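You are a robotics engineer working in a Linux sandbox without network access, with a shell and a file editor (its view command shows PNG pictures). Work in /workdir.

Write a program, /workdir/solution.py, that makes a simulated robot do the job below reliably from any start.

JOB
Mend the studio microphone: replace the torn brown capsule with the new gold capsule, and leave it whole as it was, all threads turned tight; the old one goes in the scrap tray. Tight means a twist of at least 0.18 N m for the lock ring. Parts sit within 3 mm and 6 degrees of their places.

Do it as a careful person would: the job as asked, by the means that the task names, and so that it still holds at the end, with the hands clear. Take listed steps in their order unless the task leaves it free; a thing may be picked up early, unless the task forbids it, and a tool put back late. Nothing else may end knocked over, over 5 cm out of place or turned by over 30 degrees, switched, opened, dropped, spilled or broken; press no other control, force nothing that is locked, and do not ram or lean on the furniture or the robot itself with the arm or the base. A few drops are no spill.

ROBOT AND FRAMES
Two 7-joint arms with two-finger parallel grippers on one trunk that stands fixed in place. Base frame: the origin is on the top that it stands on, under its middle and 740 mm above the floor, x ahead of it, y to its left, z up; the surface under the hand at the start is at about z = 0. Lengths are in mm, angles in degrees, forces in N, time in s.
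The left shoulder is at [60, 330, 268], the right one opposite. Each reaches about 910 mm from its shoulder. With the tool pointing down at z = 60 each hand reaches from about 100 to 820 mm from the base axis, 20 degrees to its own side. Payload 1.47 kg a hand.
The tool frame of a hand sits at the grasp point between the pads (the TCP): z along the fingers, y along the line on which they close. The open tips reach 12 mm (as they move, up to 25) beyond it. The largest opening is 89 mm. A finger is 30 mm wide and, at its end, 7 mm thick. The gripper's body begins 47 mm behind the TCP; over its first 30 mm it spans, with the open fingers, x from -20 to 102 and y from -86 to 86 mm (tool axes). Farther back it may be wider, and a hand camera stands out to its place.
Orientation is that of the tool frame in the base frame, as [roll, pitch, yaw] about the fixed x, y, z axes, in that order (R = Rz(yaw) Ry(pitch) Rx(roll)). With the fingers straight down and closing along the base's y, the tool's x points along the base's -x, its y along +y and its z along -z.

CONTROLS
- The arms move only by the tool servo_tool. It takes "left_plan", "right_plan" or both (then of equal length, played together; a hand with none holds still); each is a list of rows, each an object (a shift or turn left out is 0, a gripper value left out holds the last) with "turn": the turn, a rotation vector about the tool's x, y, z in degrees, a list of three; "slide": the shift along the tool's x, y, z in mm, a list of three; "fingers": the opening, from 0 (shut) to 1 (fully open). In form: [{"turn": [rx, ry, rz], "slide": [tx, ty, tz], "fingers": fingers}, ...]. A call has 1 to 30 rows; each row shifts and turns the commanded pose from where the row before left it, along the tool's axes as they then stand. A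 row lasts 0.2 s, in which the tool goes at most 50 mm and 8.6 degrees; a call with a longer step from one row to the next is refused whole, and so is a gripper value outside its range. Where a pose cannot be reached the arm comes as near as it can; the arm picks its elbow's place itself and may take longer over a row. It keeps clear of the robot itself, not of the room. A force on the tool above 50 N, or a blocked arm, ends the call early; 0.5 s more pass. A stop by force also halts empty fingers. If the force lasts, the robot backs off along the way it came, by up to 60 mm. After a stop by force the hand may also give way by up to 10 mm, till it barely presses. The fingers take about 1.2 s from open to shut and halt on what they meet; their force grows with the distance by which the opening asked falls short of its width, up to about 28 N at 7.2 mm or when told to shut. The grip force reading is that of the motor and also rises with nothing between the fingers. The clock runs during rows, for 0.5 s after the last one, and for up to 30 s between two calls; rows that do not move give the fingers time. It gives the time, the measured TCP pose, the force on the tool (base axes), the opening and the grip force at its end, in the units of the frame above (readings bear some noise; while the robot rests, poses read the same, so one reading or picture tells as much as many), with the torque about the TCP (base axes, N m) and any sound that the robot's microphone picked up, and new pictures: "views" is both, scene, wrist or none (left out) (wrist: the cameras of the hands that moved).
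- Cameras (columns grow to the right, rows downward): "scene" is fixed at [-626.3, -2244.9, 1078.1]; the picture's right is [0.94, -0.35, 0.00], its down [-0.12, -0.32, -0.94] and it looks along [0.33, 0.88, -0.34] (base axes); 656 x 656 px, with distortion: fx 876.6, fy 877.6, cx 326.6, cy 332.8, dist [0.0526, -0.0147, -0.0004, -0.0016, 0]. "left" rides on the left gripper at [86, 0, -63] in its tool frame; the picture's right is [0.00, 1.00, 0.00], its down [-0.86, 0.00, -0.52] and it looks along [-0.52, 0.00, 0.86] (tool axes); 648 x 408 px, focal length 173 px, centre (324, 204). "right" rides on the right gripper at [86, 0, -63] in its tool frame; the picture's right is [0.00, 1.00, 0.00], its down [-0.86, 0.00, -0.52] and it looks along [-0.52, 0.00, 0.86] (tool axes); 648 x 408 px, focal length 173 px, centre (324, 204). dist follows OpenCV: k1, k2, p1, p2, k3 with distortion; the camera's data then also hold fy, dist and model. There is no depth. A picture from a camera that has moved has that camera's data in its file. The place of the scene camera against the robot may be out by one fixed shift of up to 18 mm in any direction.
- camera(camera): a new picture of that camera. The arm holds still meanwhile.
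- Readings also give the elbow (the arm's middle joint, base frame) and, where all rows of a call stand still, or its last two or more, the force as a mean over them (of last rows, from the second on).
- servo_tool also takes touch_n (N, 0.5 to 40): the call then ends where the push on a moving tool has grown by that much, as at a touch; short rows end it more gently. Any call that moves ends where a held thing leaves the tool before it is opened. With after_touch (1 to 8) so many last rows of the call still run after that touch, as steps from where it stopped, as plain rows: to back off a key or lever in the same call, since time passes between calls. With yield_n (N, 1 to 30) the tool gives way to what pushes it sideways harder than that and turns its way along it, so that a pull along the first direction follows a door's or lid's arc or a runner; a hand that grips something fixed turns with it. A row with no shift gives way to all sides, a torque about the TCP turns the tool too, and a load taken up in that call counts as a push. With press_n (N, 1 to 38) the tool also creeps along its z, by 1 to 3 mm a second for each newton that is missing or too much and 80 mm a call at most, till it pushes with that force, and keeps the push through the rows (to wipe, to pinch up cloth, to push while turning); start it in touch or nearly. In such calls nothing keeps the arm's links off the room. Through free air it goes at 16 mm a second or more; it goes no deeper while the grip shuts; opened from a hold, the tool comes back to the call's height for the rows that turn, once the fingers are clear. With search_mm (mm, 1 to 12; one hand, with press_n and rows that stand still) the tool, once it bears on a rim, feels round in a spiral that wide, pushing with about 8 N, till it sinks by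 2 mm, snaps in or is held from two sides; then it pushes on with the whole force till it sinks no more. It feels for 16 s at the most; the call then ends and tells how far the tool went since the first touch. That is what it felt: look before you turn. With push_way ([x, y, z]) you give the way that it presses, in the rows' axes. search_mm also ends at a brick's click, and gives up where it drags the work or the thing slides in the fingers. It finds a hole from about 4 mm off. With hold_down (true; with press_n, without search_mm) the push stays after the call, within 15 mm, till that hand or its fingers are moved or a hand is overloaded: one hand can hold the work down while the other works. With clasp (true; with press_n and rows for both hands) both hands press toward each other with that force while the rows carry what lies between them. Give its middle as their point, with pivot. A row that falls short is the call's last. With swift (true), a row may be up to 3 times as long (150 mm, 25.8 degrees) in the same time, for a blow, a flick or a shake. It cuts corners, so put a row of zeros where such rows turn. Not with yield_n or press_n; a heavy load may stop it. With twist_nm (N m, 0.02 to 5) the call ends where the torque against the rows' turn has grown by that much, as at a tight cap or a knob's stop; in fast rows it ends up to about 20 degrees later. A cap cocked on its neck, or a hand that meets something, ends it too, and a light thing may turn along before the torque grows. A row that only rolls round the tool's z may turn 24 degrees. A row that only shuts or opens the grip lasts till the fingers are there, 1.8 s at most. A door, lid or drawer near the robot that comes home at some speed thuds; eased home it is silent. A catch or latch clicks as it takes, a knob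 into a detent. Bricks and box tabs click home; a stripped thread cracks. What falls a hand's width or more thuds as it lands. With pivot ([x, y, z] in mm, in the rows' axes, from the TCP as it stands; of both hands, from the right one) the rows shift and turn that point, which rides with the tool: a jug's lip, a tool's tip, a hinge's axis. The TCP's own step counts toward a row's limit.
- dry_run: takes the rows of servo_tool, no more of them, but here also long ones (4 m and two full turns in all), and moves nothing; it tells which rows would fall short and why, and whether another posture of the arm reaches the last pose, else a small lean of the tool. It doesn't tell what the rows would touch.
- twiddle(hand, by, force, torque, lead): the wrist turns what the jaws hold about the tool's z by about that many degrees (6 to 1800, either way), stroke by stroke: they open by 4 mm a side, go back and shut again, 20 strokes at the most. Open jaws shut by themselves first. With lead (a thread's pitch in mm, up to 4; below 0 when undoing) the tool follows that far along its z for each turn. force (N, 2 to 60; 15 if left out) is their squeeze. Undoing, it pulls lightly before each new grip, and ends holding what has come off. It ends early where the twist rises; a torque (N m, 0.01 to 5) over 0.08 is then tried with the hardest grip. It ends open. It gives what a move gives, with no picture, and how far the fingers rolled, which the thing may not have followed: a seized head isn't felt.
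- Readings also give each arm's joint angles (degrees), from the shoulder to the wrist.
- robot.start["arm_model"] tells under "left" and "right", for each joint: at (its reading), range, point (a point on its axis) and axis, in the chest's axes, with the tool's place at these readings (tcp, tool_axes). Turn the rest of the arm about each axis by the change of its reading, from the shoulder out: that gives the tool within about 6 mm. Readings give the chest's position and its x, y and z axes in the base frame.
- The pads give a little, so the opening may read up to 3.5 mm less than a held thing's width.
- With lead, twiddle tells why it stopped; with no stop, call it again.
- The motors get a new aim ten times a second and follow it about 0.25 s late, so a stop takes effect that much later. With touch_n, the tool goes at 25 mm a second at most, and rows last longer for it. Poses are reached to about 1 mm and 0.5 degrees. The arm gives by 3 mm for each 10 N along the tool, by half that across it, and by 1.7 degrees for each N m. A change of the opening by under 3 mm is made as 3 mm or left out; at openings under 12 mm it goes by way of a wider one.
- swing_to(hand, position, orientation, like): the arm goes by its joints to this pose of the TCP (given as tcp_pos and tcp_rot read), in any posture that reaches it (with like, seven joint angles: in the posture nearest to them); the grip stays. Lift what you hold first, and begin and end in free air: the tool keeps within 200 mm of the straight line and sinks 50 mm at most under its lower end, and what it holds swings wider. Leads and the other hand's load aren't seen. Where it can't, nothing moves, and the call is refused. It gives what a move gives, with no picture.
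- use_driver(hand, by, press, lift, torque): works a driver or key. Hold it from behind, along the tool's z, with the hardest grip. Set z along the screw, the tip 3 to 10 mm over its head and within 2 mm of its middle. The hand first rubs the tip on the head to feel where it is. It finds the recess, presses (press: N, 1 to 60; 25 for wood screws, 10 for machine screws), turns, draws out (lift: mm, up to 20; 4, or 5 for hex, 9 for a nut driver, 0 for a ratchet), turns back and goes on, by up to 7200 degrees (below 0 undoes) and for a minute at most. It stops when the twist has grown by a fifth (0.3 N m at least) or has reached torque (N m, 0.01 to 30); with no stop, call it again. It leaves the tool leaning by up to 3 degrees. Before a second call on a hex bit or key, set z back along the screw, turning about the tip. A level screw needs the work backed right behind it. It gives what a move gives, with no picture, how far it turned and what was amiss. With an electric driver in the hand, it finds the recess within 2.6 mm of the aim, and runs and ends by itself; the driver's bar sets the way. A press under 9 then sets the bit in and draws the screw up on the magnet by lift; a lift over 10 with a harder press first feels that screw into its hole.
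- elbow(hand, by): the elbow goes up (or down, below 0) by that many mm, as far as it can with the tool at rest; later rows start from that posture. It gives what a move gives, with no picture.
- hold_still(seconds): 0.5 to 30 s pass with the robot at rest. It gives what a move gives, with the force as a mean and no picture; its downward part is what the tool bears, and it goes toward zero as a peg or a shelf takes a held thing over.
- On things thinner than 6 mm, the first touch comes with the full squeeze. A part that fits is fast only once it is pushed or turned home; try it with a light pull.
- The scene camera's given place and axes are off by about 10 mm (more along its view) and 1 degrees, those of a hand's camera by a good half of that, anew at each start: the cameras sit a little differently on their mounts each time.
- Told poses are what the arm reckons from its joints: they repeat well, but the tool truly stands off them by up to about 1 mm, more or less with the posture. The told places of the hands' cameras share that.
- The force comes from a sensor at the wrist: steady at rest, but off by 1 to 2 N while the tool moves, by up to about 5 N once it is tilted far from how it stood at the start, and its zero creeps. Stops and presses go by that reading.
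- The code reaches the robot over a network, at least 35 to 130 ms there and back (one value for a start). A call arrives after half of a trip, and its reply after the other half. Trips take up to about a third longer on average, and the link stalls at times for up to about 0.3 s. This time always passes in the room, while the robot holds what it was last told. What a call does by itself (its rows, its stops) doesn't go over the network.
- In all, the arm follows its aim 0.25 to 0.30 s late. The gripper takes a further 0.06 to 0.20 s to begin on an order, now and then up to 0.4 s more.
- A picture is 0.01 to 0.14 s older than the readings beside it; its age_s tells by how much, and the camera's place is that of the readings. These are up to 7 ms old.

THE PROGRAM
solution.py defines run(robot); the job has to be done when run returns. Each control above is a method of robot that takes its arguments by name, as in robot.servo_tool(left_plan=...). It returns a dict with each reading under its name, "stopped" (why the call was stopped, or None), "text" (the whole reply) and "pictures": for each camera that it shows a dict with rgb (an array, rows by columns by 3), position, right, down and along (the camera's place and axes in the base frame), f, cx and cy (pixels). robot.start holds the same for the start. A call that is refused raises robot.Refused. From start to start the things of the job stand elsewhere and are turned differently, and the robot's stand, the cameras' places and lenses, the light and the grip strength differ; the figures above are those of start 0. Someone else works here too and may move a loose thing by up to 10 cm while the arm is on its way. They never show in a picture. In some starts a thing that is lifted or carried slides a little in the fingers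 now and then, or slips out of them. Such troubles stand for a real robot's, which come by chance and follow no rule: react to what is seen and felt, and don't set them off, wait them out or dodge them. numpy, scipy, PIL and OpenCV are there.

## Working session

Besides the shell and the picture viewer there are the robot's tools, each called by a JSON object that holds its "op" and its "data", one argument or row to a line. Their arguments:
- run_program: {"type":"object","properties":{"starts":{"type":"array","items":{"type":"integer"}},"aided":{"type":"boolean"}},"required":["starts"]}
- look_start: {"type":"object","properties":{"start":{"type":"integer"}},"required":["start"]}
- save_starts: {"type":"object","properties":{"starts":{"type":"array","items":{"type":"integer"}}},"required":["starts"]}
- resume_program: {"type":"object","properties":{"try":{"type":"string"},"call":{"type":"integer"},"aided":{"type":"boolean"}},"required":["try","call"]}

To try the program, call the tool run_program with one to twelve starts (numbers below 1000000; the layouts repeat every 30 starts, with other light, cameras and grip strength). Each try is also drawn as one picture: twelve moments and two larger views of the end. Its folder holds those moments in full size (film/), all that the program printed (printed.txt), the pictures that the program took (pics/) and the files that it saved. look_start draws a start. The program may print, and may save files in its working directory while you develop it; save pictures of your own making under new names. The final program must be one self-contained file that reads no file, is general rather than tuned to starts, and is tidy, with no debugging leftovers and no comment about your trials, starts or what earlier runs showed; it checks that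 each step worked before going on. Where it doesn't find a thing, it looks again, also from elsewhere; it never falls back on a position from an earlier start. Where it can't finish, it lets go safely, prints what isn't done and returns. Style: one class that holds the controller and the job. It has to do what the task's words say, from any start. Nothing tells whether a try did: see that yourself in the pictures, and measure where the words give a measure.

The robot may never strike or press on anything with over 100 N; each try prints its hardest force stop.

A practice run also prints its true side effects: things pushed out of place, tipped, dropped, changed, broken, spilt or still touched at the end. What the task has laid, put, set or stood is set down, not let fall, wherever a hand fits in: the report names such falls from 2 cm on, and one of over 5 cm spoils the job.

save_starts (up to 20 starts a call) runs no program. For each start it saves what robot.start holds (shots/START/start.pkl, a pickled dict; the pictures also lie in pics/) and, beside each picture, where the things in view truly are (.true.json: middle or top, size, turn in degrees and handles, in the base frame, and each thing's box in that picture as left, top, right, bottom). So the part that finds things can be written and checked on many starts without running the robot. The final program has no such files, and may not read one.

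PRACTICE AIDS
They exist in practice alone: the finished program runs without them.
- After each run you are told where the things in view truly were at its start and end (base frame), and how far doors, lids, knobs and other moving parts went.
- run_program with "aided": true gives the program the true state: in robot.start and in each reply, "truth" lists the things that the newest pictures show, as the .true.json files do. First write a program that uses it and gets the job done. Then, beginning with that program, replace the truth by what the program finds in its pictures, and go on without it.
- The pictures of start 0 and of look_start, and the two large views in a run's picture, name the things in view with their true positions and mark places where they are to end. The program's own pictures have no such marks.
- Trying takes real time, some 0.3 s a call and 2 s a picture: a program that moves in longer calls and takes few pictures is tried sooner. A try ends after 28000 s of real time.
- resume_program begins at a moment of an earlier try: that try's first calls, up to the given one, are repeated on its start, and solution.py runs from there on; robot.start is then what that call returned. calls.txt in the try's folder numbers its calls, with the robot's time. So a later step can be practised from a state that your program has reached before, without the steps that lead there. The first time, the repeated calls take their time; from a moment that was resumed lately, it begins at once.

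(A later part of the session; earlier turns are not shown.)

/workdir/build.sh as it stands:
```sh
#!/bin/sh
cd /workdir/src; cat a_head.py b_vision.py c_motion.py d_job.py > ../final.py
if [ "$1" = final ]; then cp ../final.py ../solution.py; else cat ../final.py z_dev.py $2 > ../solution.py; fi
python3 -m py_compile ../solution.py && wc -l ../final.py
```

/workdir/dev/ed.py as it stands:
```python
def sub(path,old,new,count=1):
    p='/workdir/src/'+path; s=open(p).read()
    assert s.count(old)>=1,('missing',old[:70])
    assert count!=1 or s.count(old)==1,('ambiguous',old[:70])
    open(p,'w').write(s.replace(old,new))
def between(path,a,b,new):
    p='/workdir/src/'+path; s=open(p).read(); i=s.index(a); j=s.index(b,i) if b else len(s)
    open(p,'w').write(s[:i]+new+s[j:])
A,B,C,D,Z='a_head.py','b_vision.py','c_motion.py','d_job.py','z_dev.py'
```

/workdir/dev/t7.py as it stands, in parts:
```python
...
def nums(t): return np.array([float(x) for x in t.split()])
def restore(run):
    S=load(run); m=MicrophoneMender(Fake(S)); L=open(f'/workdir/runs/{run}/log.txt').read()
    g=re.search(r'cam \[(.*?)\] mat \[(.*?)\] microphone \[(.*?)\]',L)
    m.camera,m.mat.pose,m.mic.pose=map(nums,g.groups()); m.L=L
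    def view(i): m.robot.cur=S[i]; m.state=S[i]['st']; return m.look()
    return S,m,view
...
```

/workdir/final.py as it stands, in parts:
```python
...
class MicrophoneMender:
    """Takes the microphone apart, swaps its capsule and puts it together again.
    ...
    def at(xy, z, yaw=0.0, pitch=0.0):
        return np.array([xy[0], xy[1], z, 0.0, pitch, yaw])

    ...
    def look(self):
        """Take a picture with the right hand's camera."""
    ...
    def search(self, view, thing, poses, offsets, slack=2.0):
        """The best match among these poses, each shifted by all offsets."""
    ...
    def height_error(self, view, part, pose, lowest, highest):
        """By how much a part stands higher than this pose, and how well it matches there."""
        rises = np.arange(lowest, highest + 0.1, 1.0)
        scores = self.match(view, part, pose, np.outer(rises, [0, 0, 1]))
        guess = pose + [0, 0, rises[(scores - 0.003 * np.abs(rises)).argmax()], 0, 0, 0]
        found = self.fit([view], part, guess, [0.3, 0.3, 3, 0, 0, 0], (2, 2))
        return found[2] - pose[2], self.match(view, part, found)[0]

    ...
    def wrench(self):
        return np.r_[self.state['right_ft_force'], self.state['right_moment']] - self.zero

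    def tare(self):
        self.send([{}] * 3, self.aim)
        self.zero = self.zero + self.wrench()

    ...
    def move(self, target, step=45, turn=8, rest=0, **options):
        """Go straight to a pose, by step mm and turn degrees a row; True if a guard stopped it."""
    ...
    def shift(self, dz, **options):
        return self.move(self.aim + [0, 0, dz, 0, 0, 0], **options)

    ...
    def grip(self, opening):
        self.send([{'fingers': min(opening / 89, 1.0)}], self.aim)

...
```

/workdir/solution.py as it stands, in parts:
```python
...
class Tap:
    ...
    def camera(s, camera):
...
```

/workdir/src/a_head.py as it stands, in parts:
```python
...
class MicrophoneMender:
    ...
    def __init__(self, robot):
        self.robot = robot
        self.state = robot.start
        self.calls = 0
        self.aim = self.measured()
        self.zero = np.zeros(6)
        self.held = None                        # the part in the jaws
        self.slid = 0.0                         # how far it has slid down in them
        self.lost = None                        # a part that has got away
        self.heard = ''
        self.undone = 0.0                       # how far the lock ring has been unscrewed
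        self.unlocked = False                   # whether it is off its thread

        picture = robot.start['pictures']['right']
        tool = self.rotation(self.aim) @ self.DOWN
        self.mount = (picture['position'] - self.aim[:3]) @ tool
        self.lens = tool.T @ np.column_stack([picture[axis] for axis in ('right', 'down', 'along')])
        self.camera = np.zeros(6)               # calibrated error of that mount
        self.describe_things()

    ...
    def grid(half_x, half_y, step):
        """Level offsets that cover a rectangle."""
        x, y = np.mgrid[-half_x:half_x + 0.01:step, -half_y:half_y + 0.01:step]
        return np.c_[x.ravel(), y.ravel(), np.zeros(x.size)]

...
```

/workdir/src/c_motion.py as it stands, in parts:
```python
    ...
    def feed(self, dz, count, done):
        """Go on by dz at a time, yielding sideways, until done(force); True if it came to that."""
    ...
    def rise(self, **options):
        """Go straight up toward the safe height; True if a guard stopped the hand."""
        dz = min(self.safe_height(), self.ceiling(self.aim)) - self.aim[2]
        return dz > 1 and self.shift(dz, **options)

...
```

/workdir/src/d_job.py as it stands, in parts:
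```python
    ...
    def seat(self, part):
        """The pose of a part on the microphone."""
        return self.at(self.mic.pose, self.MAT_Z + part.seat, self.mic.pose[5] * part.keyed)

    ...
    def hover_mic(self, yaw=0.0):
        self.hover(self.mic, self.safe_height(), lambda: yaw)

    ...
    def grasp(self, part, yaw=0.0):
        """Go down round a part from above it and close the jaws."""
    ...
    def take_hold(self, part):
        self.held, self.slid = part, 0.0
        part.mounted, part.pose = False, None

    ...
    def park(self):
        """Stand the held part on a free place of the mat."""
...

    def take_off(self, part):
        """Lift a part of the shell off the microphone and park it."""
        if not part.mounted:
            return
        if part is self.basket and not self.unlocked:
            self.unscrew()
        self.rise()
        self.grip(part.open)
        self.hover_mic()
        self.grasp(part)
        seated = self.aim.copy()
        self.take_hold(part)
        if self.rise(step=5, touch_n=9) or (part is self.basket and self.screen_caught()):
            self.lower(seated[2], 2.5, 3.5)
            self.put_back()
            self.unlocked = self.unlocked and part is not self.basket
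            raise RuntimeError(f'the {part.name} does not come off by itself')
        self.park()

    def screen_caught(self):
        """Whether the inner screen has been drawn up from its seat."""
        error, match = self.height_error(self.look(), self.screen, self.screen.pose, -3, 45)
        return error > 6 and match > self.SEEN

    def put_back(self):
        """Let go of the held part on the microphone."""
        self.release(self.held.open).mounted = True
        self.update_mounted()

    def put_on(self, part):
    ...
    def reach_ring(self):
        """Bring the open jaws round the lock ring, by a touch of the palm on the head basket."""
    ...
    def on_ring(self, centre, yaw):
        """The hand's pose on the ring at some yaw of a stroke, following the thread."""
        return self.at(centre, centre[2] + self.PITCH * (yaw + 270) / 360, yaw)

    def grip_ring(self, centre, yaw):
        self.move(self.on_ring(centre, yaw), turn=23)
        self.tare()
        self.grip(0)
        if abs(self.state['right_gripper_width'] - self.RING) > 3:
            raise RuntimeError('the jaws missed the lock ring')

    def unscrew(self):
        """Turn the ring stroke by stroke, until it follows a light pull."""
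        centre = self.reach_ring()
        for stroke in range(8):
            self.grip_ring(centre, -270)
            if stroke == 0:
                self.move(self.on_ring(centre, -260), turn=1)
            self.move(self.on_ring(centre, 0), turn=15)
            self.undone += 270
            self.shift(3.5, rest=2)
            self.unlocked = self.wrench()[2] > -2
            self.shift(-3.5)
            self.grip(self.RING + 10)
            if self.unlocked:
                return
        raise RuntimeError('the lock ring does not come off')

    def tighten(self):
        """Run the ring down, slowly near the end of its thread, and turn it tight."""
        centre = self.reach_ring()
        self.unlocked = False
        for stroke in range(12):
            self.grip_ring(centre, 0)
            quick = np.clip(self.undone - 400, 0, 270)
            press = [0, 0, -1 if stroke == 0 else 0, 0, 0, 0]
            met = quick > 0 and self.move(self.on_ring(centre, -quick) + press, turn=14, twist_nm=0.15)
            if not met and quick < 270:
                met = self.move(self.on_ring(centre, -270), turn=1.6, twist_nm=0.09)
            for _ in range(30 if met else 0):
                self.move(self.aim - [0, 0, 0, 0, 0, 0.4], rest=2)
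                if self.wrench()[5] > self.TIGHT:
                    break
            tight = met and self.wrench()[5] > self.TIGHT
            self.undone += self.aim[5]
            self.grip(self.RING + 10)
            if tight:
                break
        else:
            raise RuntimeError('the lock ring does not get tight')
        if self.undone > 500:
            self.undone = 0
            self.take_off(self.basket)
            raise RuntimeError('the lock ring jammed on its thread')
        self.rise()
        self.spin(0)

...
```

```bash
cd /workdir && sed -n 80,92p runs/029_start44/calls.txt | tr '\n' ';'; cat final.py > solution.py && cat >> solution.py <<'EOF'

def run(robot):
    st = dict(robot.start); st['pictures'] = robot.camera(camera='right')['pictures']
    class R: pass
    r = R(); r.start = st; r.servo_tool = robot.servo_tool; r.camera = robot.camera; r.Refused = robot.Refused
    m = MicrophoneMender(r)
    def T():
        r = robot.camera(camera='right')
        t = [t for t in r['truth'] if t['name'] == 'lock ring'][0]
        return 'ring z%.0f y%.0f' % (t['foot_top_z'][0], t['yaw'])
    xy = np.array([304.9, 79.8]); m.aim[3:] = [0, 0, -270]
    m.move(m.at(xy, m.aim[2] + 1.5, 0), turn=15)
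    z = m.aim[2]; print(z, T())
    for k, variant in enumerate([0, 1, 2] * 4):
        out = [variant]
        if k:
            m.move(m.at(xy, z, -30 - 11 * k), turn=23); m.tare(); m.grip(0); m.move(m.at(xy, z, 0), turn=15)
        else: m.tare()
        m.shift(3.5, rest=2); out.append('pull %.1f' % m.wrench()[2])
        if variant != 1: m.shift(-3.5); out.append('back %.1f' % m.wrench()[2])
        m.grip(68); out.append(T())
        m.move(m.at(xy, 198, -60 if variant == 2 else 0)); m.grip(0); m.tare(); F = []
        for i in range(7):
            m.move(m.aim + [0, 0, 2.5 if i else 5, 0, 0, 8 if variant == 2 else 0], rest=2); F.append(round(m.wrench()[2], 1))
            if F[-1] < -12: break
        out.append(' '.join(map(str, F))); out.append(T())
        m.move(m.at(xy, 198, m.aim[5]), step=3); m.grip(68); out.append(T()); m.move(m.at(xy, z, m.aim[5]), step=10)
        print(*out, sep=' | ')
    m.shift(90)
EOF
```

```text
80 148.4 s servo_tool;81 150.2 s servo_tool;82 154.6 s servo_tool;83 155.8 s servo_tool;84 156.7 s servo_tool;85 157.9 s servo_tool;86 158.9 s servo_tool;87 160.3 s servo_tool;88 160.4 s camera;89 161.3 s servo_tool;90 162.6 s servo_tool;91 165.9 s servo_tool;92 166.7 s servo_tool;
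```

{"op": "resume_program", "data": {
  "try": "029_start44",
  "call": 81,
  "aided": true
}}

```text
start 44: the program ran to its end; ended at 501 s after 273 calls; force stops 0; side effects: none; picture: runs/030_start44/film.png
truly, at the start (base frame, mm): head basket middle [305.0, 80.0, 185.0], turned -90.0 degrees; windscreen middle [305.0, 80.0, 199.0], turned -90.0 degrees; new gold capsule middle [325.0, 210.0, 44.0], turned -90.0 degrees; lock ring middle [305.0, 80.0, 151.0], turned -90.0 degrees; mic scrap top [380.0, -110.0, 16.0], turned -90.0 degrees; studio microphone middle [305.0, 80.0, 90.0], turned -90.0 degrees; scrap tray middle [380.0, -110.0, 23.0], turned -90.0 degrees; microphone leaflet middle [585.0, 267.0, 133.0], turned -92.0 degrees; microphone board middle [305.0, 80.0, 16.0], turned -90.0 degrees
truly, at the end (base frame, mm): head basket middle [306.0, 80.0, 185.0], turned -178.0 degrees; windscreen middle [203.0, 21.0, 49.0], turned -90.0 degrees; new gold capsule middle [325.0, 210.0, 44.0], turned -90.0 degrees; lock ring middle [306.0, 79.0, 157.0], turned 23.0 degrees; mic scrap top [380.0, -110.0, 16.0], turned -90.0 degrees; studio microphone middle [306.0, 79.0, 90.0], turned -50.0 degrees; microphone board middle [305.0, 80.0, 16.0], turned -90.0 degrees; scrap tray middle [380.0, -110.0, 23.0], turned -90.0 degrees; microphone leaflet middle [585.0, 267.0, 133.0], turned -92.0 degrees
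176.6 ring z151 y179
0 | pull -0.4 | back -0.1 | ring z149 y179 | -0.6 -2.9 -1.0 -0.8 -1.2 -1.0 -1.1 | ring z162 y179 | ring z149 y179
1 | pull -0.4 | ring z149 y-171 | -0.6 -3.4 -1.2 -0.9 -1.0 -1.3 -1.0 | ring z162 y-171 | ring z149 y-171
2 | pull -0.4 | back -0.5 | ring z149 y-169 | -0.5 -1.1 -1.0 -1.0 -0.9 -0.9 -1.0 | ring z162 y-126 | ring z149 y-126
0 | pull -0.4 | back -0.1 | ring z149 y-120 | -1.1 -1.3 -1.5 -1.5 -1.5 -1.1 -1.5 | ring z162 y-119 | ring z149 y-119
1 | pull -0.4 | ring z149 y-121 | -0.5 -0.9 -0.9 -1.0 -1.0 -1.0 -1.0 | ring z163 y-121 | ring z149 y-121
2 | pull 0.0 | back -0.1 | ring z149 y-119 | -0.7 -2.8 -0.8 -1.1 -1.1 -0.9 -1.0 | ring z162 y-87 | ring z149 y-87
0 | pull -0.6 | back 3.8 | ring z149 y-67 | -0.5 -0.7 -0.9 -0.9 -1.0 -1.0 -0.7 | ring z163 y-67 | ring z149 y-68
1 | pull -0.1 | ring z149 y-69 | -0.9 -1.1 -1.0 -0.9 -1.1 -0.8 -0.7 | ring z163 y-69 | ring z149 y-69
2 | pull 0.0 | back 4.5 | ring z149 y-59 | -0.4 -1.1 -0.6 -0.8 -0.7 -0.7 -0.6 | ring z163 y-19 | ring z149 y-19
0 | pull -0.3 | back 1.1 | ring z149 y-17 | -0.9 -1.3 -1.4 -1.3 -1.6 -1.4 -1.2 | ring z163 y-17 | ring z149 y-17
1 | pull -0.2 | ring z149 y-15 | -1.0 -1.0 -1.3 -1.2 -0.9 -1.2 -1.3 | ring z163 y-20 | ring z149 y-20
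2 | pull 0.0 | back 4.5 | ring z149 y-17 | -3.1 -3.2 -3.3 -3.1 -3.3 -3.3 -3.3 | ring z162 y24 | ring z149 y23
```

```bash
cd /workdir/dev && cat > e4.py <<'EOF'
from ed import *
between(D, "    def take_off(self, part):", "    def put_back(self):", '''    def take_off(self, part):
        """Lift a part of the shell off the microphone and park it."""
        if not part.mounted:
            return
        if part is self.basket and not self.unlocked:
            self.unscrew()
        self.rise()
        self.grip(part.open)
        self.hover_mic()
        self.grasp(part)
        seated = self.aim.copy()
        self.take_hold(part)
        if part is self.basket:                 # the loose ring clings to its thread at first
            self.unlocked = not self.feed(2, 8, lambda force: force > 12)
            free = self.unlocked and not self.rise(step=5, touch_n=9) and not self.screen_caught()
        else:
            free = not self.rise(step=5, touch_n=9)
        if not free:
            self.move(seated, step=2.5, touch_n=12)
            self.put_back()
            raise RuntimeError(f'the {part.name} does not come off by itself')
        self.park()

    def screen_caught(self):
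        """Whether the inner screen has been drawn up from its seat."""
        error, match = self.height_error(self.look(), self.screen, self.screen.pose, -3, 45)
        return error > 6 and match > self.SEEN

''')
between(D, "    def unscrew(self):", "    def tighten(self):", '''    def unscrew(self):
        """Turn the ring stroke by stroke, until it follows a light pull."""
        centre = self.reach_ring()
        for _ in range(10):
            self.grip_ring(centre, -270)
            if self.undone <= 0:
                self.move(self.on_ring(centre, -260), turn=1)
            self.move(self.on_ring(centre, 0), turn=15, twist_nm=0.15)
            self.shift(3.5, rest=2)
            self.unlocked = self.wrench()[2] > -2
            self.shift(-3.5)
            self.grip(self.RING + 10)
            if self.unlocked:
                return
            self.undone += self.aim[5] + 270
        raise RuntimeError('the lock ring does not come off')

''')
sub(D, "self.undone - 400", "self.undone - 130")
sub(D, "self.undone > 500", "self.undone > 360")
sub(D, "            self.undone = 0\n", "")
sub(A, "# how far the lock ring has been unscrewed", "# how much of the lock ring's thread is undone")
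EOF
python3 e4.py; cd ..; ./build.sh; sed -n '/def tighten/,/self.spin(0)/p' src/d_job.py; for s in 45 54 41 46 47 49 42 44 50 51; do echo "$s: $(grep -E 'Mz 0\.[1-9]' runs/029_start$s/log.txt | grep 'grip 67' | sed -E 's/.*(Mz.*undone -?[0-9]+).*/\1/' | tr '\n' ' ') | $(grep 'height windscreen' runs/029_start$s/log.txt | awk '{printf "%s%s ", $7,$8}') | $(grep 'spot head basket' runs/029_start$s/log.txt | grep -oE 'q[0-9.]+|None' | tr '\n' ' ') | $(grep 'slot yaw' runs/029_start$s/log.txt | awk '{print $6, $(NF-1)}') | pecks $(grep -c 'feed -1.5' runs/029_start$s/log.txt)"; done
```

```text
1024 ../final.py
    def tighten(self):
        """Run the ring down, slowly near the end of its thread, and turn it tight."""
        centre = self.reach_ring()
        self.unlocked = False
        for stroke in range(12):
            self.grip_ring(centre, 0)
            quick = np.clip(self.undone - 130, 0, 270)
            press = [0, 0, -1 if stroke == 0 else 0, 0, 0, 0]
            met = quick > 0 and self.move(self.on_ring(centre, -quick) + press, turn=14, twist_nm=0.15)
            if not met and quick < 270:
                met = self.move(self.on_ring(centre, -270), turn=1.6, twist_nm=0.09)
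            for _ in range(30 if met else 0):
                self.move(self.aim - [0, 0, 0, 0, 0, 0.4], rest=2)
                if self.wrench()[5] > self.TIGHT:
                    break
            tight = met and self.wrench()[5] > self.TIGHT
            self.undone += self.aim[5]
            self.grip(self.RING + 10)
            if tight:
                break
        else:
            raise RuntimeError('the lock ring does not get tight')
        if self.undone > 360:
            self.take_off(self.basket)
            raise RuntimeError('the lock ring jammed on its thread')
        self.rise()
        self.spin(0)
45: Mz 0.29 undone 261  | -4.2q0.87 -1.4q0.73 -1.8q0.86 -0.0q0.84  | q0.93 q0.92  | 0.5 y0 | pecks 1
54: Mz 0.30 undone 261  | -1.8q0.84 -0.4q0.72 -1.8q0.94 -0.6q0.89  | q0.91 q0.90  | 0.5 y0 | pecks 1
41: Mz 0.26 undone 254 Mz 0.30 undone 253  | -4.6q0.78 -1.2q0.72 -2.7q0.88 0.8q0.95  | q0.96 q0.94  | -0.2 y0 | pecks 1
46: Mz 0.28 undone 260  | -8.1q0.76 -1.0q0.80 -3.2q0.87 -6.0q0.82 0.4q0.89  | q0.92 q0.93  | 0.2 y0 | pecks 1
47: Mz 0.28 undone 261  | -5.3q0.80 -0.2q0.74 -3.6q0.82 -1.0q0.84  | q0.91 q0.89  | -0.2 y0 | pecks 1
49: Mz 0.29 undone 260  | -4.9q0.90 1.0q0.62 -1.7q0.89 0.2q0.91  | q0.98 q0.98  | 0.2 y0 | pecks 1
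42: Mz 0.28 undone 1070 Mz 0.29 undone 258  | -2.5q0.84 0.7q0.77 -0.9q0.89 -0.3q0.90  | q0.95 q0.94 q0.98 q0.97  | 2.2 y2 | pecks 1
44: Mz 0.32 undone 522 Mz 0.30 undone 259  | -4.5q0.84 -2.9q0.85 -5.0q0.86 0.0q0.91  | q0.89 q0.92 q0.86 q0.89  | 7.5 y8 | pecks 3
50: Mz 0.30 undone 802 Mz 0.28 undone 253  | -4.2q0.78 -0.9q0.74 -2.3q0.82 -1.5q0.89  | q0.93 q0.93 q0.91 q0.94  | 1.2 y1 | pecks 1
51: Mz 0.28 undone 517 Mz 0.29 undone 259  | -1.3q0.87 -4.2q0.79 -1.8q0.68 -3.2q0.86 -0.3q0.87  | q0.96 q0.94 q0.97 q0.96  | 1.5 y1 | pecks 1
```

```bash
cd /workdir/dev && python3 - <<'EOF'
from ed import *
sub(D, '''        for _ in range(10):
            self.grip_ring(centre, -270)
            if self.undone <= 0:
''', '''        for stroke in range(10):
            self.grip_ring(centre, -270)
            if stroke == 0:
''')
EOF
cd ..; ./build.sh
```

```text
1024 ../final.py
```

{"op": "run_program", "data": {
  "starts": [48,52,53,55,56,57,58,59,63,64,66,73]
}}

```text
start 48: the program ran to its end; ended at 692 s after 486 calls; force stops 0; side effects: none; picture: runs/031_start48/film.png
truly, at the start (base frame, mm): windscreen middle [305.0, 80.0, 199.0], turned -90.0 degrees; new gold capsule middle [325.0, 210.0, 44.0], turned -90.0 degrees; lock ring middle [305.0, 80.0, 151.0], turned -90.0 degrees; mic scrap top [380.0, -110.0, 16.0], turned -90.0 degrees; studio microphone middle [305.0, 80.0, 90.0], turned -90.0 degrees; scrap tray middle [380.0, -110.0, 23.0], turned -90.0 degrees
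truly, at the end (base frame, mm): windscreen middle [305.0, 80.0, 199.0], turned -90.0 degrees; new gold capsule middle [305.0, 80.0, 181.0], turned -88.0 degrees; lock ring middle [305.0, 80.0, 151.0], turned 171.0 degrees; torn brown capsule middle [387.0, -114.0, 20.0], turned -92.0 degrees; mic scrap top [380.0, -110.0, 16.0], turned -90.0 degrees; studio microphone middle [305.0, 80.0, 90.0], turned -90.0 degrees; microphone board middle [305.0, 80.0, 16.0], turned -90.0 degrees; scrap tray middle [380.0, -110.0, 23.0], turned -90.0 degrees; microphone leaflet middle [592.0, 278.0, 133.0], turned -90.0 degrees
The microphone is mended.

start 52: the program ran to its end; ended at 576 s after 378 calls; force stops 0; side effects: none; picture: runs/031_start52/film.png
truly, at the start (base frame, mm): head basket middle [305.0, 80.0, 185.0], turned -90.0 degrees; windscreen middle [305.0, 80.0, 199.0], turned -90.0 degrees; new gold capsule middle [325.0, 210.0, 44.0], turned -90.0 degrees; lock ring middle [305.0, 80.0, 151.0], turned -90.0 degrees; mic scrap top [380.0, -110.0, 16.0], turned -90.0 degrees; studio microphone middle [305.0, 80.0, 90.0], turned -90.0 degrees; microphone leaflet middle [577.0, 300.0, 133.0], turned -86.0 degrees; microphone board middle [305.0, 80.0, 16.0], turned -90.0 degrees; scrap tray middle [380.0, -110.0, 23.0], turned -90.0 degrees
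truly, at the end (base frame, mm): head basket middle [305.0, 80.0, 185.0], turned -90.0 degrees; windscreen middle [305.0, 80.0, 199.0], turned -88.0 degrees; new gold capsule middle [305.0, 80.0, 181.0], turned -90.0 degrees; lock ring middle [305.0, 80.0, 151.0], turned 171.0 degrees; torn brown capsule middle [385.0, -112.0, 20.0], turned -89.0 degrees; mic scrap top [380.0, -110.0, 16.0], turned -90.0 degrees; studio microphone middle [305.0, 80.0, 90.0], turned -90.0 degrees; microphone board middle [305.0, 80.0, 16.0], turned -90.0 degrees; scrap tray middle [380.0, -110.0, 23.0], turned -90.0 degrees; microphone leaflet middle [577.0, 300.0, 133.0], turned -86.0 degrees
Trying again: the jaws missed the inner screen
 The microphone is mended.

start 53: the program ran to its end; ended at 566 s after 368 calls; force stops 0; side effects: none; picture: runs/031_start53/film.png
truly, at the start (base frame, mm): windscreen middle [305.0, 80.0, 199.0], turned -90.0 degrees; new gold capsule middle [325.0, 210.0, 44.0], turned -90.0 degrees; lock ring middle [305.0, 80.0, 151.0], turned -90.0 degrees; mic scrap top [380.0, -110.0, 16.0], turned -90.0 degrees; studio microphone middle [305.0, 80.0, 90.0], turned -90.0 degrees; scrap tray middle [380.0, -110.0, 23.0], turned -90.0 degrees; microphone board middle [305.0, 80.0, 16.0], turned -90.0 degrees; microphone leaflet middle [567.0, 207.0, 133.0], turned -89.0 degrees
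truly, at the end (base frame, mm): windscreen middle [305.0, 80.0, 199.0], turned -89.0 degrees; new gold capsule middle [305.0, 80.0, 181.0], turned -89.0 degrees; lock ring middle [305.0, 80.0, 151.0], turned 168.0 degrees; torn brown capsule middle [384.0, -115.0, 20.0], turned -82.0 degrees; mic scrap top [380.0, -110.0, 16.0], turned -90.0 degrees; studio microphone middle [305.0, 80.0, 90.0], turned -90.0 degrees; microphone board middle [305.0, 80.0, 16.0], turned -90.0 degrees; scrap tray middle [380.0, -110.0, 23.0], turned -90.0 degrees; microphone leaflet middle [567.0, 207.0, 133.0], turned -89.0 degrees
The microphone is mended.

start 55: the program ran to its end; ended at 615 s after 421 calls; force stops 0; side effects: none; picture: runs/031_start55/film.png
truly, at the start (base frame, mm): windscreen middle [305.0, 30.0, 199.0], turned -90.0 degrees; new gold capsule middle [325.0, 160.0, 44.0], turned -90.0 degrees; lock ring middle [305.0, 30.0, 151.0], turned -90.0 degrees; mic scrap top [380.0, -160.0, 16.0], turned -90.0 degrees; studio microphone middle [305.0, 30.0, 90.0], turned -90.0 degrees; microphone leaflet middle [581.0, 244.0, 133.0], turned -87.0 degrees; scrap tray middle [380.0, -160.0, 23.0], turned -90.0 degrees; microphone board middle [305.0, 30.0, 16.0], turned -90.0 degrees
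truly, at the end (base frame, mm): windscreen middle [305.0, 30.0, 199.0], turned -90.0 degrees; new gold capsule middle [305.0, 30.0, 181.0], turned -90.0 degrees; lock ring middle [305.0, 30.0, 151.0], turned 171.0 degrees; torn brown capsule middle [383.0, -160.0, 20.0], turned -85.0 degrees; mic scrap top [380.0, -160.0, 16.0], turned -90.0 degrees; studio microphone middle [305.0, 30.0, 90.0], turned -91.0 degrees; microphone board middle [305.0, 30.0, 16.0], turned -90.0 degrees; scrap tray middle [380.0, -160.0, 23.0], turned -90.0 degrees; microphone leaflet middle [581.0, 244.0, 133.0], turned -87.0 degrees
The microphone is mended.

start 56: the program ran to its end; ended at 583 s after 370 calls; force stops 0; side effects: none; picture: runs/031_start56/film.png
truly, at the start (base frame, mm): head basket middle [305.0, 80.0, 185.0], turned -90.0 degrees; windscreen middle [305.0, 80.0, 199.0], turned -90.0 degrees; new gold capsule middle [325.0, 210.0, 44.0], turned -90.0 degrees; lock ring middle [305.0, 80.0, 151.0], turned -90.0 degrees; mic scrap top [380.0, -110.0, 16.0], turned -90.0 degrees; studio microphone middle [305.0, 80.0, 90.0], turned -90.0 degrees; scrap tray middle [380.0, -110.0, 23.0], turned -90.0 degrees; microphone leaflet middle [576.0, 282.0, 133.0], turned -94.0 degrees; microphone board middle [305.0, 80.0, 16.0], turned -90.0 degrees
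truly, at the end (base frame, mm): head basket middle [305.0, 79.0, 185.0], turned -126.0 degrees; windscreen middle [305.0, 79.0, 199.0], turned -87.0 degrees; new gold capsule middle [305.0, 79.0, 181.0], turned -91.0 degrees; lock ring middle [305.0, 79.0, 151.0], turned -179.0 degrees; torn brown capsule middle [381.0, -111.0, 20.0], turned -92.0 degrees; mic scrap top [380.0, -110.0, 16.0], turned -90.0 degrees; studio microphone middle [305.0, 79.0, 90.0], turned -90.0 degrees; microphone board middle [305.0, 80.0, 16.0], turned -90.0 degrees; scrap tray middle [380.0, -110.0, 23.0], turned -90.0 degrees; microphone leaflet middle [576.0, 282.0, 133.0], turned -94.0 degrees
The microphone is mended.

start 57: the program ran to its end; ended at 556 s after 378 calls; force stops 0; side effects: none; picture: runs/031_start57/film.png
truly, at the start (base frame, mm): head basket middle [305.0, 80.0, 185.0], turned -90.0 degrees; windscreen middle [305.0, 80.0, 199.0], turned -90.0 degrees; new gold capsule middle [325.0, 210.0, 44.0], turned -90.0 degrees; lock ring middle [305.0, 80.0, 151.0], turned -90.0 degrees; mic scrap top [380.0, -110.0, 16.0], turned -90.0 degrees; studio microphone middle [305.0, 80.0, 90.0], turned -90.0 degrees; scrap tray middle [380.0, -110.0, 23.0], turned -90.0 degrees
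truly, at the end (base frame, mm): head basket middle [305.0, 80.0, 185.0], turned -90.0 degrees; windscreen middle [305.0, 80.0, 199.0], turned -88.0 degrees; new gold capsule middle [305.0, 80.0, 181.0], turned -89.0 degrees; lock ring middle [305.0, 80.0, 151.0], turned 171.0 degrees; torn brown capsule middle [384.0, -104.0, 20.0], turned -82.0 degrees; mic scrap top [380.0, -110.0, 16.0], turned -90.0 degrees; studio microphone middle [305.0, 80.0, 90.0], turned -90.0 degrees; microphone board middle [305.0, 80.0, 16.0], turned -90.0 degrees; scrap tray middle [380.0, -110.0, 23.0], turned -90.0 degrees; microphone leaflet middle [580.0, 257.0, 133.0], turned -89.0 degrees
The microphone is mended.

start 58: the program ran to its end; ended at 573 s after 368 calls; force stops 0; side effects: none; picture: runs/031_start58/film.png
truly, at the start (base frame, mm): windscreen middle [305.0, 80.0, 199.0], turned -90.0 degrees; new gold capsule middle [325.0, 210.0, 44.0], turned -90.0 degrees; lock ring middle [305.0, 80.0, 151.0], turned -90.0 degrees; mic scrap top [380.0, -110.0, 16.0], turned -90.0 degrees; scrap tray middle [380.0, -110.0, 23.0], turned -90.0 degrees; studio microphone middle [305.0, 80.0, 90.0], turned -90.0 degrees; microphone leaflet middle [571.0, 227.0, 133.0], turned -90.0 degrees; microphone board middle [305.0, 80.0, 16.0], turned -90.0 degrees
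truly, at the end (base frame, mm): windscreen middle [305.0, 81.0, 199.0], turned -91.0 degrees; new gold capsule middle [305.0, 80.0, 181.0], turned -89.0 degrees; lock ring middle [305.0, 80.0, 151.0], turned 170.0 degrees; torn brown capsule middle [388.0, -113.0, 20.0], turned -84.0 degrees; mic scrap top [380.0, -110.0, 16.0], turned -90.0 degrees; studio microphone middle [305.0, 80.0, 90.0], turned -90.0 degrees; microphone board middle [305.0, 80.0, 16.0], turned -90.0 degrees; scrap tray middle [380.0, -110.0, 23.0], turned -90.0 degrees; microphone leaflet middle [571.0, 227.0, 133.0], turned -90.0 degrees
The microphone is mended.

start 59: the program ran to its end; ended at 579 s after 394 calls; force stops 0; side effects: none; picture: runs/031_start59/film.png
truly, at the start (base frame, mm): head basket middle [305.0, 80.0, 185.0], turned -90.0 degrees; windscreen middle [305.0, 80.0, 199.0], turned -90.0 degrees; new gold capsule middle [325.0, 210.0, 44.0], turned -90.0 degrees; lock ring middle [305.0, 80.0, 151.0], turned -90.0 degrees; mic scrap top [380.0, -110.0, 16.0], turned -90.0 degrees; microphone leaflet middle [578.0, 251.0, 133.0], turned -93.0 degrees; studio microphone middle [305.0, 80.0, 90.0], turned -90.0 degrees; scrap tray middle [380.0, -110.0, 23.0], turned -90.0 degrees; microphone board middle [305.0, 80.0, 16.0], turned -90.0 degrees
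truly, at the end (base frame, mm): windscreen middle [305.0, 80.0, 199.0], turned -88.0 degrees; new gold capsule middle [305.0, 80.0, 181.0], turned -89.0 degrees; lock ring middle [305.0, 80.0, 151.0], turned 173.0 degrees; torn brown capsule middle [378.0, -114.0, 20.0], turned -77.0 degrees; mic scrap top [380.0, -110.0, 16.0], turned -90.0 degrees; studio microphone middle [305.0, 80.0, 90.0], turned -89.0 degrees; microphone board middle [305.0, 80.0, 16.0], turned -90.0 degrees; scrap tray middle [380.0, -110.0, 23.0], turned -90.0 degrees; microphone leaflet middle [578.0, 251.0, 133.0], turned -93.0 degrees
The microphone is mended.

start 63: the program ran to its end; ended at 560 s after 378 calls; force stops 0; side effects: none; picture: runs/031_start63/film.png
truly, at the start (base frame, mm): windscreen middle [305.0, 80.0, 199.0], turned -90.0 degrees; new gold capsule middle [325.0, 210.0, 44.0], turned -90.0 degrees; lock ring middle [305.0, 80.0, 151.0], turned -90.0 degrees; mic scrap top [380.0, -110.0, 16.0], turned -90.0 degrees; studio microphone middle [305.0, 80.0, 90.0], turned -90.0 degrees; scrap tray middle [380.0, -110.0, 23.0], turned -90.0 degrees; microphone board middle [305.0, 80.0, 16.0], turned -90.0 degrees
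truly, at the end (base frame, mm): windscreen middle [305.0, 80.0, 199.0], turned -88.0 degrees; new gold capsule middle [305.0, 80.0, 181.0], turned -89.0 degrees; lock ring middle [305.0, 80.0, 151.0], turned 171.0 degrees; torn brown capsule middle [389.0, -110.0, 20.0], turned -90.0 degrees; mic scrap top [380.0, -110.0, 16.0], turned -90.0 degrees; studio microphone middle [305.0, 80.0, 90.0], turned -90.0 degrees; microphone board middle [305.0, 80.0, 16.0], turned -90.0 degrees; scrap tray middle [380.0, -110.0, 23.0], turned -90.0 degrees; microphone leaflet middle [578.0, 266.0, 133.0], turned -87.0 degrees
The microphone is mended.

start 64: the program ran to its end; ended at 557 s after 381 calls; force stops 0; side effects: none; picture: runs/031_start64/film.png
truly, at the start (base frame, mm): windscreen middle [305.0, 80.0, 199.0], turned -90.0 degrees; new gold capsule middle [325.0, 210.0, 44.0], turned -90.0 degrees; lock ring middle [305.0, 80.0, 151.0], turned -90.0 degrees; mic scrap top [380.0, -110.0, 16.0], turned -90.0 degrees; studio microphone middle [305.0, 80.0, 90.0], turned -90.0 degrees; scrap tray middle [380.0, -110.0, 23.0], turned -90.0 degrees; microphone leaflet middle [564.0, 263.0, 133.0], turned -90.0 degrees; microphone board middle [305.0, 80.0, 16.0], turned -90.0 degrees
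truly, at the end (base frame, mm): windscreen middle [305.0, 80.0, 199.0], turned -87.0 degrees; new gold capsule middle [305.0, 80.0, 181.0], turned -89.0 degrees; lock ring middle [305.0, 80.0, 151.0], turned 156.0 degrees; torn brown capsule middle [388.0, -114.0, 20.0], turned -87.0 degrees; mic scrap top [380.0, -110.0, 16.0], turned -90.0 degrees; studio microphone middle [305.0, 80.0, 90.0], turned -91.0 degrees; microphone board middle [305.0, 80.0, 16.0], turned -90.0 degrees; scrap tray middle [380.0, -110.0, 23.0], turned -90.0 degrees; microphone leaflet middle [564.0, 263.0, 133.0], turned -90.0 degrees
The microphone is mended.

start 66: the program ran to its end; ended at 639 s after 435 calls; force stops 0; side effects: none; picture: runs/031_start66/film.png
truly, at the start (base frame, mm): windscreen middle [305.0, 80.0, 199.0], turned -90.0 degrees; new gold capsule middle [325.0, 210.0, 44.0], turned -90.0 degrees; lock ring middle [305.0, 80.0, 151.0], turned -90.0 degrees; mic scrap top [380.0, -110.0, 16.0], turned -90.0 degrees; studio microphone middle [305.0, 80.0, 90.0], turned -90.0 degrees; microphone leaflet middle [576.0, 262.0, 133.0], turned -91.0 degrees; scrap tray middle [380.0, -110.0, 23.0], turned -90.0 degrees; microphone board middle [305.0, 80.0, 16.0], turned -90.0 degrees
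truly, at the end (base frame, mm): windscreen middle [305.0, 80.0, 199.0], turned -94.0 degrees; new gold capsule middle [305.0, 80.0, 181.0], turned -89.0 degrees; lock ring middle [305.0, 80.0, 151.0], turned 169.0 degrees; torn brown capsule middle [391.0, -110.0, 20.0], turned -83.0 degrees; mic scrap top [380.0, -110.0, 16.0], turned -90.0 degrees; studio microphone middle [305.0, 80.0, 90.0], turned -90.0 degrees; microphone board middle [305.0, 80.0, 16.0], turned -90.0 degrees; scrap tray middle [380.0, -110.0, 23.0], turned -90.0 degrees; microphone leaflet middle [576.0, 262.0, 133.0], turned -91.0 degrees
The microphone is mended.

start 73: the program ran to its end; ended at 562 s after 370 calls; force stops 0; side effects: none; picture: runs/031_start73/film.png
truly, at the start (base frame, mm): windscreen middle [305.0, 180.0, 199.0], turned -90.0 degrees; new gold capsule middle [325.0, 310.0, 44.0], turned -90.0 degrees; lock ring middle [305.0, 180.0, 151.0], turned -90.0 degrees; mic scrap top [380.0, -10.0, 16.0], turned -90.0 degrees; microphone leaflet middle [588.0, 308.0, 133.0], turned -91.0 degrees; studio microphone middle [305.0, 180.0, 90.0], turned -90.0 degrees
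truly, at the end (base frame, mm): windscreen middle [305.0, 181.0, 199.0], turned -88.0 degrees; new gold capsule middle [305.0, 181.0, 181.0], turned -89.0 degrees; lock ring middle [305.0, 181.0, 151.0], turned 172.0 degrees; torn brown capsule middle [383.0, -10.0, 20.0], turned -83.0 degrees; mic scrap top [380.0, -10.0, 16.0], turned -90.0 degrees; studio microphone middle [305.0, 181.0, 90.0], turned -90.0 degrees; microphone board middle [305.0, 180.0, 16.0], turned -90.0 degrees; scrap tray middle [380.0, -10.0, 23.0], turned -90.0 degrees; microphone leaflet middle [588.0, 308.0, 133.0], turned -91.0 degrees
The microphone is mended.
```

```bash
cd /workdir && cat > dev/sum.sh <<'EOF'
#!/bin/bash
for d in runs/$1_start*; do L=$d/log.txt
echo "${d#runs/}: $(grep -E 'Mz 0\.[1-9]' $L | grep 'grip 67' | sed -E 's/.*Mz (.*) undone (-?[0-9]+).*/\1@\2/' | tr '\n' ' ')| foam $(grep 'height windscreen' $L | awk '{printf "%s%s ", $7,$8}')| scr $(grep 'height inner' $L | awk '{printf "%s%s ", $8,$9}')| pull $(grep 'feed 1.2' $L | grep -oE ':[0-9.]+' | tr -d : | sort -n | tail -1) push $(grep 'feed -2 ' $L | grep -oE ':[0-9.]+' | tr -d : | sort -n | tail -1) cling $(grep 'feed 2 ' $L | grep -oE ':[0-9.]+' | tr -d : | sort -n | tail -1) | pecks $(grep -c 'feed -1.5' $L) | minq $(grep ' near ' $L | grep -oE 'q[0-9.]+|None' | sort | head -1) lit $(grep litter $L | awk '{print $5}' | tr '\n' ' ')"
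done
EOF
chmod +x dev/sum.sh; dev/sum.sh 031; echo; grep -B6 -A6 "Trying" runs/031_start52/log.txt | cut -c1-150; echo; grep -E "feed -1.5|height gold|slot|spot gold capsule in its holder near" runs/031_start48/log.txt | cut -c1-150; echo; awk '/STEP put_on head/{p=1} /STEP put_on wind/{p=0} p' runs/031_start56/log.txt | cut -c1-120
```

```text
031_start48: 0.28@-10 | foam -1.2q0.82 -0.8q0.69 -3.1q0.86 1.2q0.96 | scr -0.5q0.56 -0.3q0.88 | pull 11.2 push 33.0 cling 1.4 | pecks 11 | minq q0.81 lit 0.17 
031_start52: 0.31@-10 | foam -2.9q0.91 -1.4q0.74 -2.8q0.92 -0.6q0.94 | scr -1.4q0.74 4.9q0.36 -0.7q0.82 | pull 9.5 push 17.3 cling 1.9 | pecks 1 | minq q0.82 lit 0.17 
031_start53: 0.30@-9 | foam -4.8q0.83 0.8q0.76 -1.5q0.87 -1.0q0.86 | scr -1.1q0.69 -0.6q0.90 | pull 14.6 push 16.5 cling 1.7 | pecks 1 | minq None lit 0.17 
031_start55: 0.30@-11 | foam -3.0q0.95 0.4q0.69 -1.5q0.90 -0.9q0.89 | scr -1.1q0.62 -1.2q0.79 | pull 19.5 push 19.2 cling 1.1 | pecks 5 | minq q0.76 lit 0.17 
031_start56: 0.29@-4 | foam -5.1q0.92 -1.3q0.67 -2.2q0.81 -0.6q0.90 | scr -0.5q0.66 -0.7q0.80 | pull 15.2 push 23.4 cling 1.3 | pecks 1 | minq q0.72 lit 0.16 
031_start57: 0.28@-10 | foam -1.0q0.69 -0.1q0.80 -1.9q0.82 -0.2q0.86 | scr 1.6q0.66 -0.4q0.91 | pull 13.7 push 30.1 cling 2.0 | pecks 1 | minq q0.76 lit 0.17 
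031_start58: 0.28@-10 | foam -0.7q0.81 -2.9q0.91 0.7q0.79 -0.2q0.92 0.0q0.85 | scr -0.4q0.83 -0.5q0.89 | pull 14.5 push 19.5 cling 1.2 | pecks 1 | minq q0.79 lit 0.15 
031_start59: 0.28@-9 | foam -5.6q0.75 0.6q0.82 -0.9q0.86 -0.4q0.88 | scr 0.5q0.71 0.7q0.83 | pull 19.3 push 21.8 cling 1.4 | pecks 1 | minq None lit 0.16 
031_start63: 0.30@-10 | foam -2.4q0.96 -0.5q0.71 -2.1q0.91 0.7q0.87 | scr 1.0q0.75 -0.9q0.73 | pull 15.4 push 22.8 cling 1.4 | pecks 1 | minq q0.72 lit 0.17 
031_start64: 0.29@-10 | foam -5.6q0.89 0.3q0.76 -1.5q0.79 -0.2q0.90 | scr 0.3q0.64 0.3q0.82 | pull 19.5 push 20.1 cling 1.2 | pecks 1 | minq q0.74 lit 0.17 
031_start66: 0.30@-10 | foam -1.7q0.80 1.0q0.64 -1.6q0.87 0.8q0.81 | scr 1.3q0.53 -0.6q0.81 | pull 16.9 push 22.4 cling 1.1 | pecks 8 | minq q0.74 lit 0.16 
031_start73: 0.28@-7 | foam -4.0q0.82 1.2q0.68 1.1q0.86 -0.9q0.90 | scr 1.6q0.52 -0.7q0.76 | pull 16.0 push 21.9 cling 1.0 | pecks 1 | minq q0.74 lit 0.17 

   ! 221 329.3 ['heard: snap']  [304.2, 79.5, 226.0] 0.0
329 c221 s26 feed -2 True 227.5:0.7 227.3:3.7 227.1:6.7 227.1:10.0 226.8:12.5 226.5:14.4 226.0:17.3
331 c222 s26 STEP put_on inner screen
336 c227 s27 spot inner screen near [403.4 163.7   0. ] q0.82 
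343 c231 s27 lower 43.0 False [402.8 163.5  43.5]
347 c235 s27 grip 0 0.0 Mz -0.01 undone 1080 [402.9 163.7  43.4   0.1]
Trying again: the jaws missed the inner screen
351 c238 s27 grip 14.0 14.0 Mz 0.01 undone 1080 [403.3 164.1  43.5   0.1]
358 c241 s28 spot microphone near [305.4  79.4  -0.5] q1.00 
358 c242 s29 height inner screen err 4.9 q0.36  tcp [304.   78.6 243.6]
358 c243 s30 spot inner screen wide [373.7 221.4  -0.1] q0.90 
364 c247 s31 spot inner screen near [375.  223.2  -0.1] q0.92 
370 c250 s31 lower 43.0 False [375.6 223.5  42.3]

250 c155 s19 slot yaw -0.5 
298 c195 s24 spot gold capsule in its holder near [325.2 210.8   0.8] q0.85 
315 c208 s26 height gold capsule err -0.1 q0.79  tcp [305.3  80.  227.3]
326 c216 s26 feed -1.5 True 205.9:0.1 204.5:0.0 202.9:0.0 201.9:0.1 201.8:3.9
337 c227 s26 feed -1.5 True 206.2:0.0 203.8:0.0 202.9:0.0 202.1:0.0 200.6:2.2
348 c236 s26 feed -1.5 True 205.9:0.2 204.8:0.2 202.8:0.1 201.9:0.7 201.9:4.4
359 c247 s26 feed -1.5 True 206.2:0.0 204.6:0.2 203.4:0.1 201.9:0.2 201.7:3.9
368 c255 s26 feed -1.5 True 206.7:0.1 204.5:0.0 203.6:0.1 201.8:1.4 201.8:4.6
379 c264 s26 feed -1.5 True 205.9:0.1 204.6:0.0 203.2:0.1 201.7:0.2 201.6:2.4
390 c275 s26 feed -1.5 True 206.3:0.1 205.1:0.1 202.9:0.1 201.8:0.4 201.8:3.2
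401 c285 s26 feed -1.5 True 206.3:0.1 204.1:0.3 203.1:0.1 202.0:0.2 201.2:2.8
413 c296 s26 feed -1.5 True 206.0:0.2 204.8:0.1 202.8:0.1 201.8:0.4 201.7:4.0
423 c305 s26 feed -1.5 True 206.2:0.0 204.0:0.0 203.1:0.0 202.1:0.6 202.1:4.1
436 c316 s26 feed -1.5 True 205.0:0.3 202.7:0.2 201.6:0.0 200.5:0.1 198.4:0.0 197.6:1.1 196.2:2.9

400 c265 s30 STEP put_on head basket
405 c269 s31 spot head basket near [206.2  19.9   0. ] q0.97 
412 c272 s31 lower 58.0 False [206.3  20.   57.5]
415 c274 s31 grip 0 41.7 Mz 0.00 undone 1080 [206.2  20.   57.7  -0.4]
421 c279 s32 spot microphone near [305.3  78.9   0. ] q0.98 
432 c284 s32 lower 196.5 False [306.   79.5 198.4]
436 c289 s33 spot microphone near [305.2  79.5   0. ] q0.99 
445 c294 s33 lower 166.0 True [306.   78.5 171.1]
450 c297 s33 grip 0 57.6 Mz 0.00 undone 1080 [306.1  79.3 174.4  -0.4]
462 c302 s33 grip 0 57.6 Mz 0.00 undone 810 [306.4  79.1 174.6  -0.3]
475 c307 s33 grip 0 57.6 Mz 0.00 undone 540 [306.3  79.3 173.6  -0.2]
488 c312 s33 grip 0 57.6 Mz -0.00 undone 270 [305.6  79.  172.3  -0.3]
536 c334 s33 grip 67.7 67.7 Mz 0.29 undone -4 [ 305.6   79.2  171.2 -273.8]
```

```bash
cd /workdir && for s in 53 59; do grep -B1 -A3 "near None" runs/031_start$s/log.txt | cut -c1-110; echo; done; grep -c "near None" runs/029*/log.txt runs/025*/log.txt | grep -v ":0"; python3 - <<'EOF'
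import re,glob,numpy as np,sys
sys.path.insert(0,'/workdir'); from final import *
np.set_printoptions(precision=1,suppress=True)
tries=sorted(MicrophoneMender.grid(3.6,2.4,1.2)[:,:2],key=np.linalg.norm)
for f in sorted(glob.glob('runs/029*/log.txt')+glob.glob('runs/031*/log.txt')):
    L=open(f).read()
    if 'feed -1.5' not in L: continue
    n=L.count('feed -1.5'); nums=lambda t:np.array([float(x) for x in t.split()])
    mic=nums(re.search(r'microphone \[(.*?)\]',L).group(1))[:2]
    hold0=nums(re.search(r'in its holder \[(.*?)\]',L[L.index(' cam '):]).group(1))[:2]
    A=L[L.index('STEP fit_new'):L.index('feed -1.5')]
    hold=nums(re.findall(r'holder near \[(.*?)\]',A)[-1])[:2]; m2=nums(re.findall(r'microphone near \[(.*?)\]',A)[-1])[:2]
    my=round(mic[1]/10)*10; T=np.array([305,my])
    print(f[5:16],n,tries[n-1],'mic-true',mic-T,'hover-mic',m2-mic,'holder-true',hold-T-[20,130],'survey',hold0-T-[20,130],re.search(r'capsule err (\S+)',A).group(1))
EOF
```

```text
340 c227 s26 STEP put_on inner screen
346 c232 s27 spot inner screen near None 
346 c232 s27 spot inner screen wide [395.8 122.3  -0. ] q0.75 
353 c237 s28 spot inner screen near [392.  106.5  -0. ] q0.98 
358 c241 s29 spot inner screen near [392.  106.3  -0. ] q0.96 

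353 c247 s27 spot inner screen near [237.6 191.8   0. ] q0.91 
356 c251 s28 spot inner screen near None 
356 c251 s28 spot inner screen wide [281.6 232.   -0.2] q0.87 
361 c255 s29 spot inner screen near [281.9 232.5  -0.2] q0.97 
369 c261 s29 lower 43.0 False [281.7 232.9  42.6]

runs/025_start45/log.txt:1
029_start41 1 [-0.  0.] mic-true [0.  0.1] hover-mic [-0.3  0. ] holder-true [0.2 0.6] survey [0. 0.] -0.3
029_start42 1 [-0.  0.] mic-true [ 0.1 -0.2] hover-mic [-0.6 -0.5] holder-true [1.1 0.4] survey [ 0.7 -0.9] -0.7
029_start44 3 [1.2 0. ] mic-true [0.  0.3] hover-mic [ 0.8 -0.8] holder-true [0.1 1.1] survey [ 0.7 -0.1] 0.3
029_start45 1 [-0.  0.] mic-true [-0.9  0.4] hover-mic [-0.2  0.1] holder-true [-1.2  0.6] survey [-1.   0.3] 0.4
029_start46 1 [-0.  0.] mic-true [-0.8 -0.5] hover-mic [ 0.4 -0.6] holder-true [-0.8 -0.5] survey [-0.9 -0.4] 0.9
029_start47 1 [-0.  0.] mic-true [-0.4  0.1] hover-mic [-0.1  1. ] holder-true [-0.9  0.9] survey [ 0.1 -0.2] 0.7
029_start49 1 [-0.  0.] mic-true [-0.3  0.3] hover-mic [-0.3  0.5] holder-true [-1.   0.7] survey [-0.1  0.2] -0.4
029_start50 1 [-0.  0.] mic-true [-0.1  0. ] hover-mic [-0.3  0.1] holder-true [-0.5  0. ] survey [ 0.1 -0.5] 0.1
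029_start51 1 [-0.  0.] mic-true [-0.4  0.4] hover-mic [-0.3  0.2] holder-true [-0.4  1.9] survey [-0.6  0.5] 0.1
029_start54 1 [-0.  0.] mic-true [ 0.3 -0.1] hover-mic [0.5 0.5] holder-true [0.8 1. ] survey [ 0.3 -0.4] 0.6
031_start48 11 [-0.   2.4] mic-true [-0.4  0.1] hover-mic [-0.2  0.1] holder-true [0.2 0.8] survey [-0.4  0.1] -0.1
031_start52 1 [-0.  0.] mic-true [ 0.2 -0.3] hover-mic [-0.3  0. ] holder-true [-0.3 -0.1] survey [ 0.5 -0.2] -0.6
031_start53 1 [-0.  0.] mic-true [-0.1  0.3] hover-mic [-0.1  0.7] holder-true [-0.3  0.9] survey [ 0.1 -0.1] -0.6
031_start55 5 [-1.2  0. ] mic-true [-0.3  0.6] hover-mic [-1.2  0.3] holder-true [-0.4  0.7] survey [-0.4  0.2] -0.8
031_start56 1 [-0.  0.] mic-true [ 0.9 -0.8] hover-mic [-0.5  0.1] holder-true [ 0.8 -0.5] survey [ 1.8 -1.2] -2.3
031_start57 1 [-0.  0.] mic-true [-0.3  0.1] hover-mic [0.2 0.2] holder-true [0.3 0.9] survey [-0.3  0.1] -0.4
031_start58 1 [-0.  0.] mic-true [0.4 0. ] hover-mic [0.  0.1] holder-true [1.2 0.3] survey [ 0.9 -0.6] -0.1
031_start59 1 [-0.  0.] mic-true [-0.4 -0.2] hover-mic [0.6 0. ] holder-true [-0.1  0.4] survey [ 0.1 -0.7] 0.0
031_start63 1 [-0.  0.] mic-true [0.1 0.2] hover-mic [-0.1  0.6] holder-true [0.2 0.5] survey [ 0.4 -0.3] 0.1
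031_start64 1 [-0.  0.] mic-true [-0.1  0.1] hover-mic [ 0.6 -0.3] holder-true [-0.2  0.5] survey [ 0.4 -0.1] -0.2
031_start66 8 [-1.2  1.2] mic-true [ 0.3 -0.2] hover-mic [0.  0.6] holder-true [1.2 0.9] survey [ 0.6 -0.3] 0.1
031_start73 1 [-0.  0.] mic-true [0.  0.6] hover-mic [0.  1.1] holder-true [0.9 1.3] survey [0.1 0.1] -0.3
```

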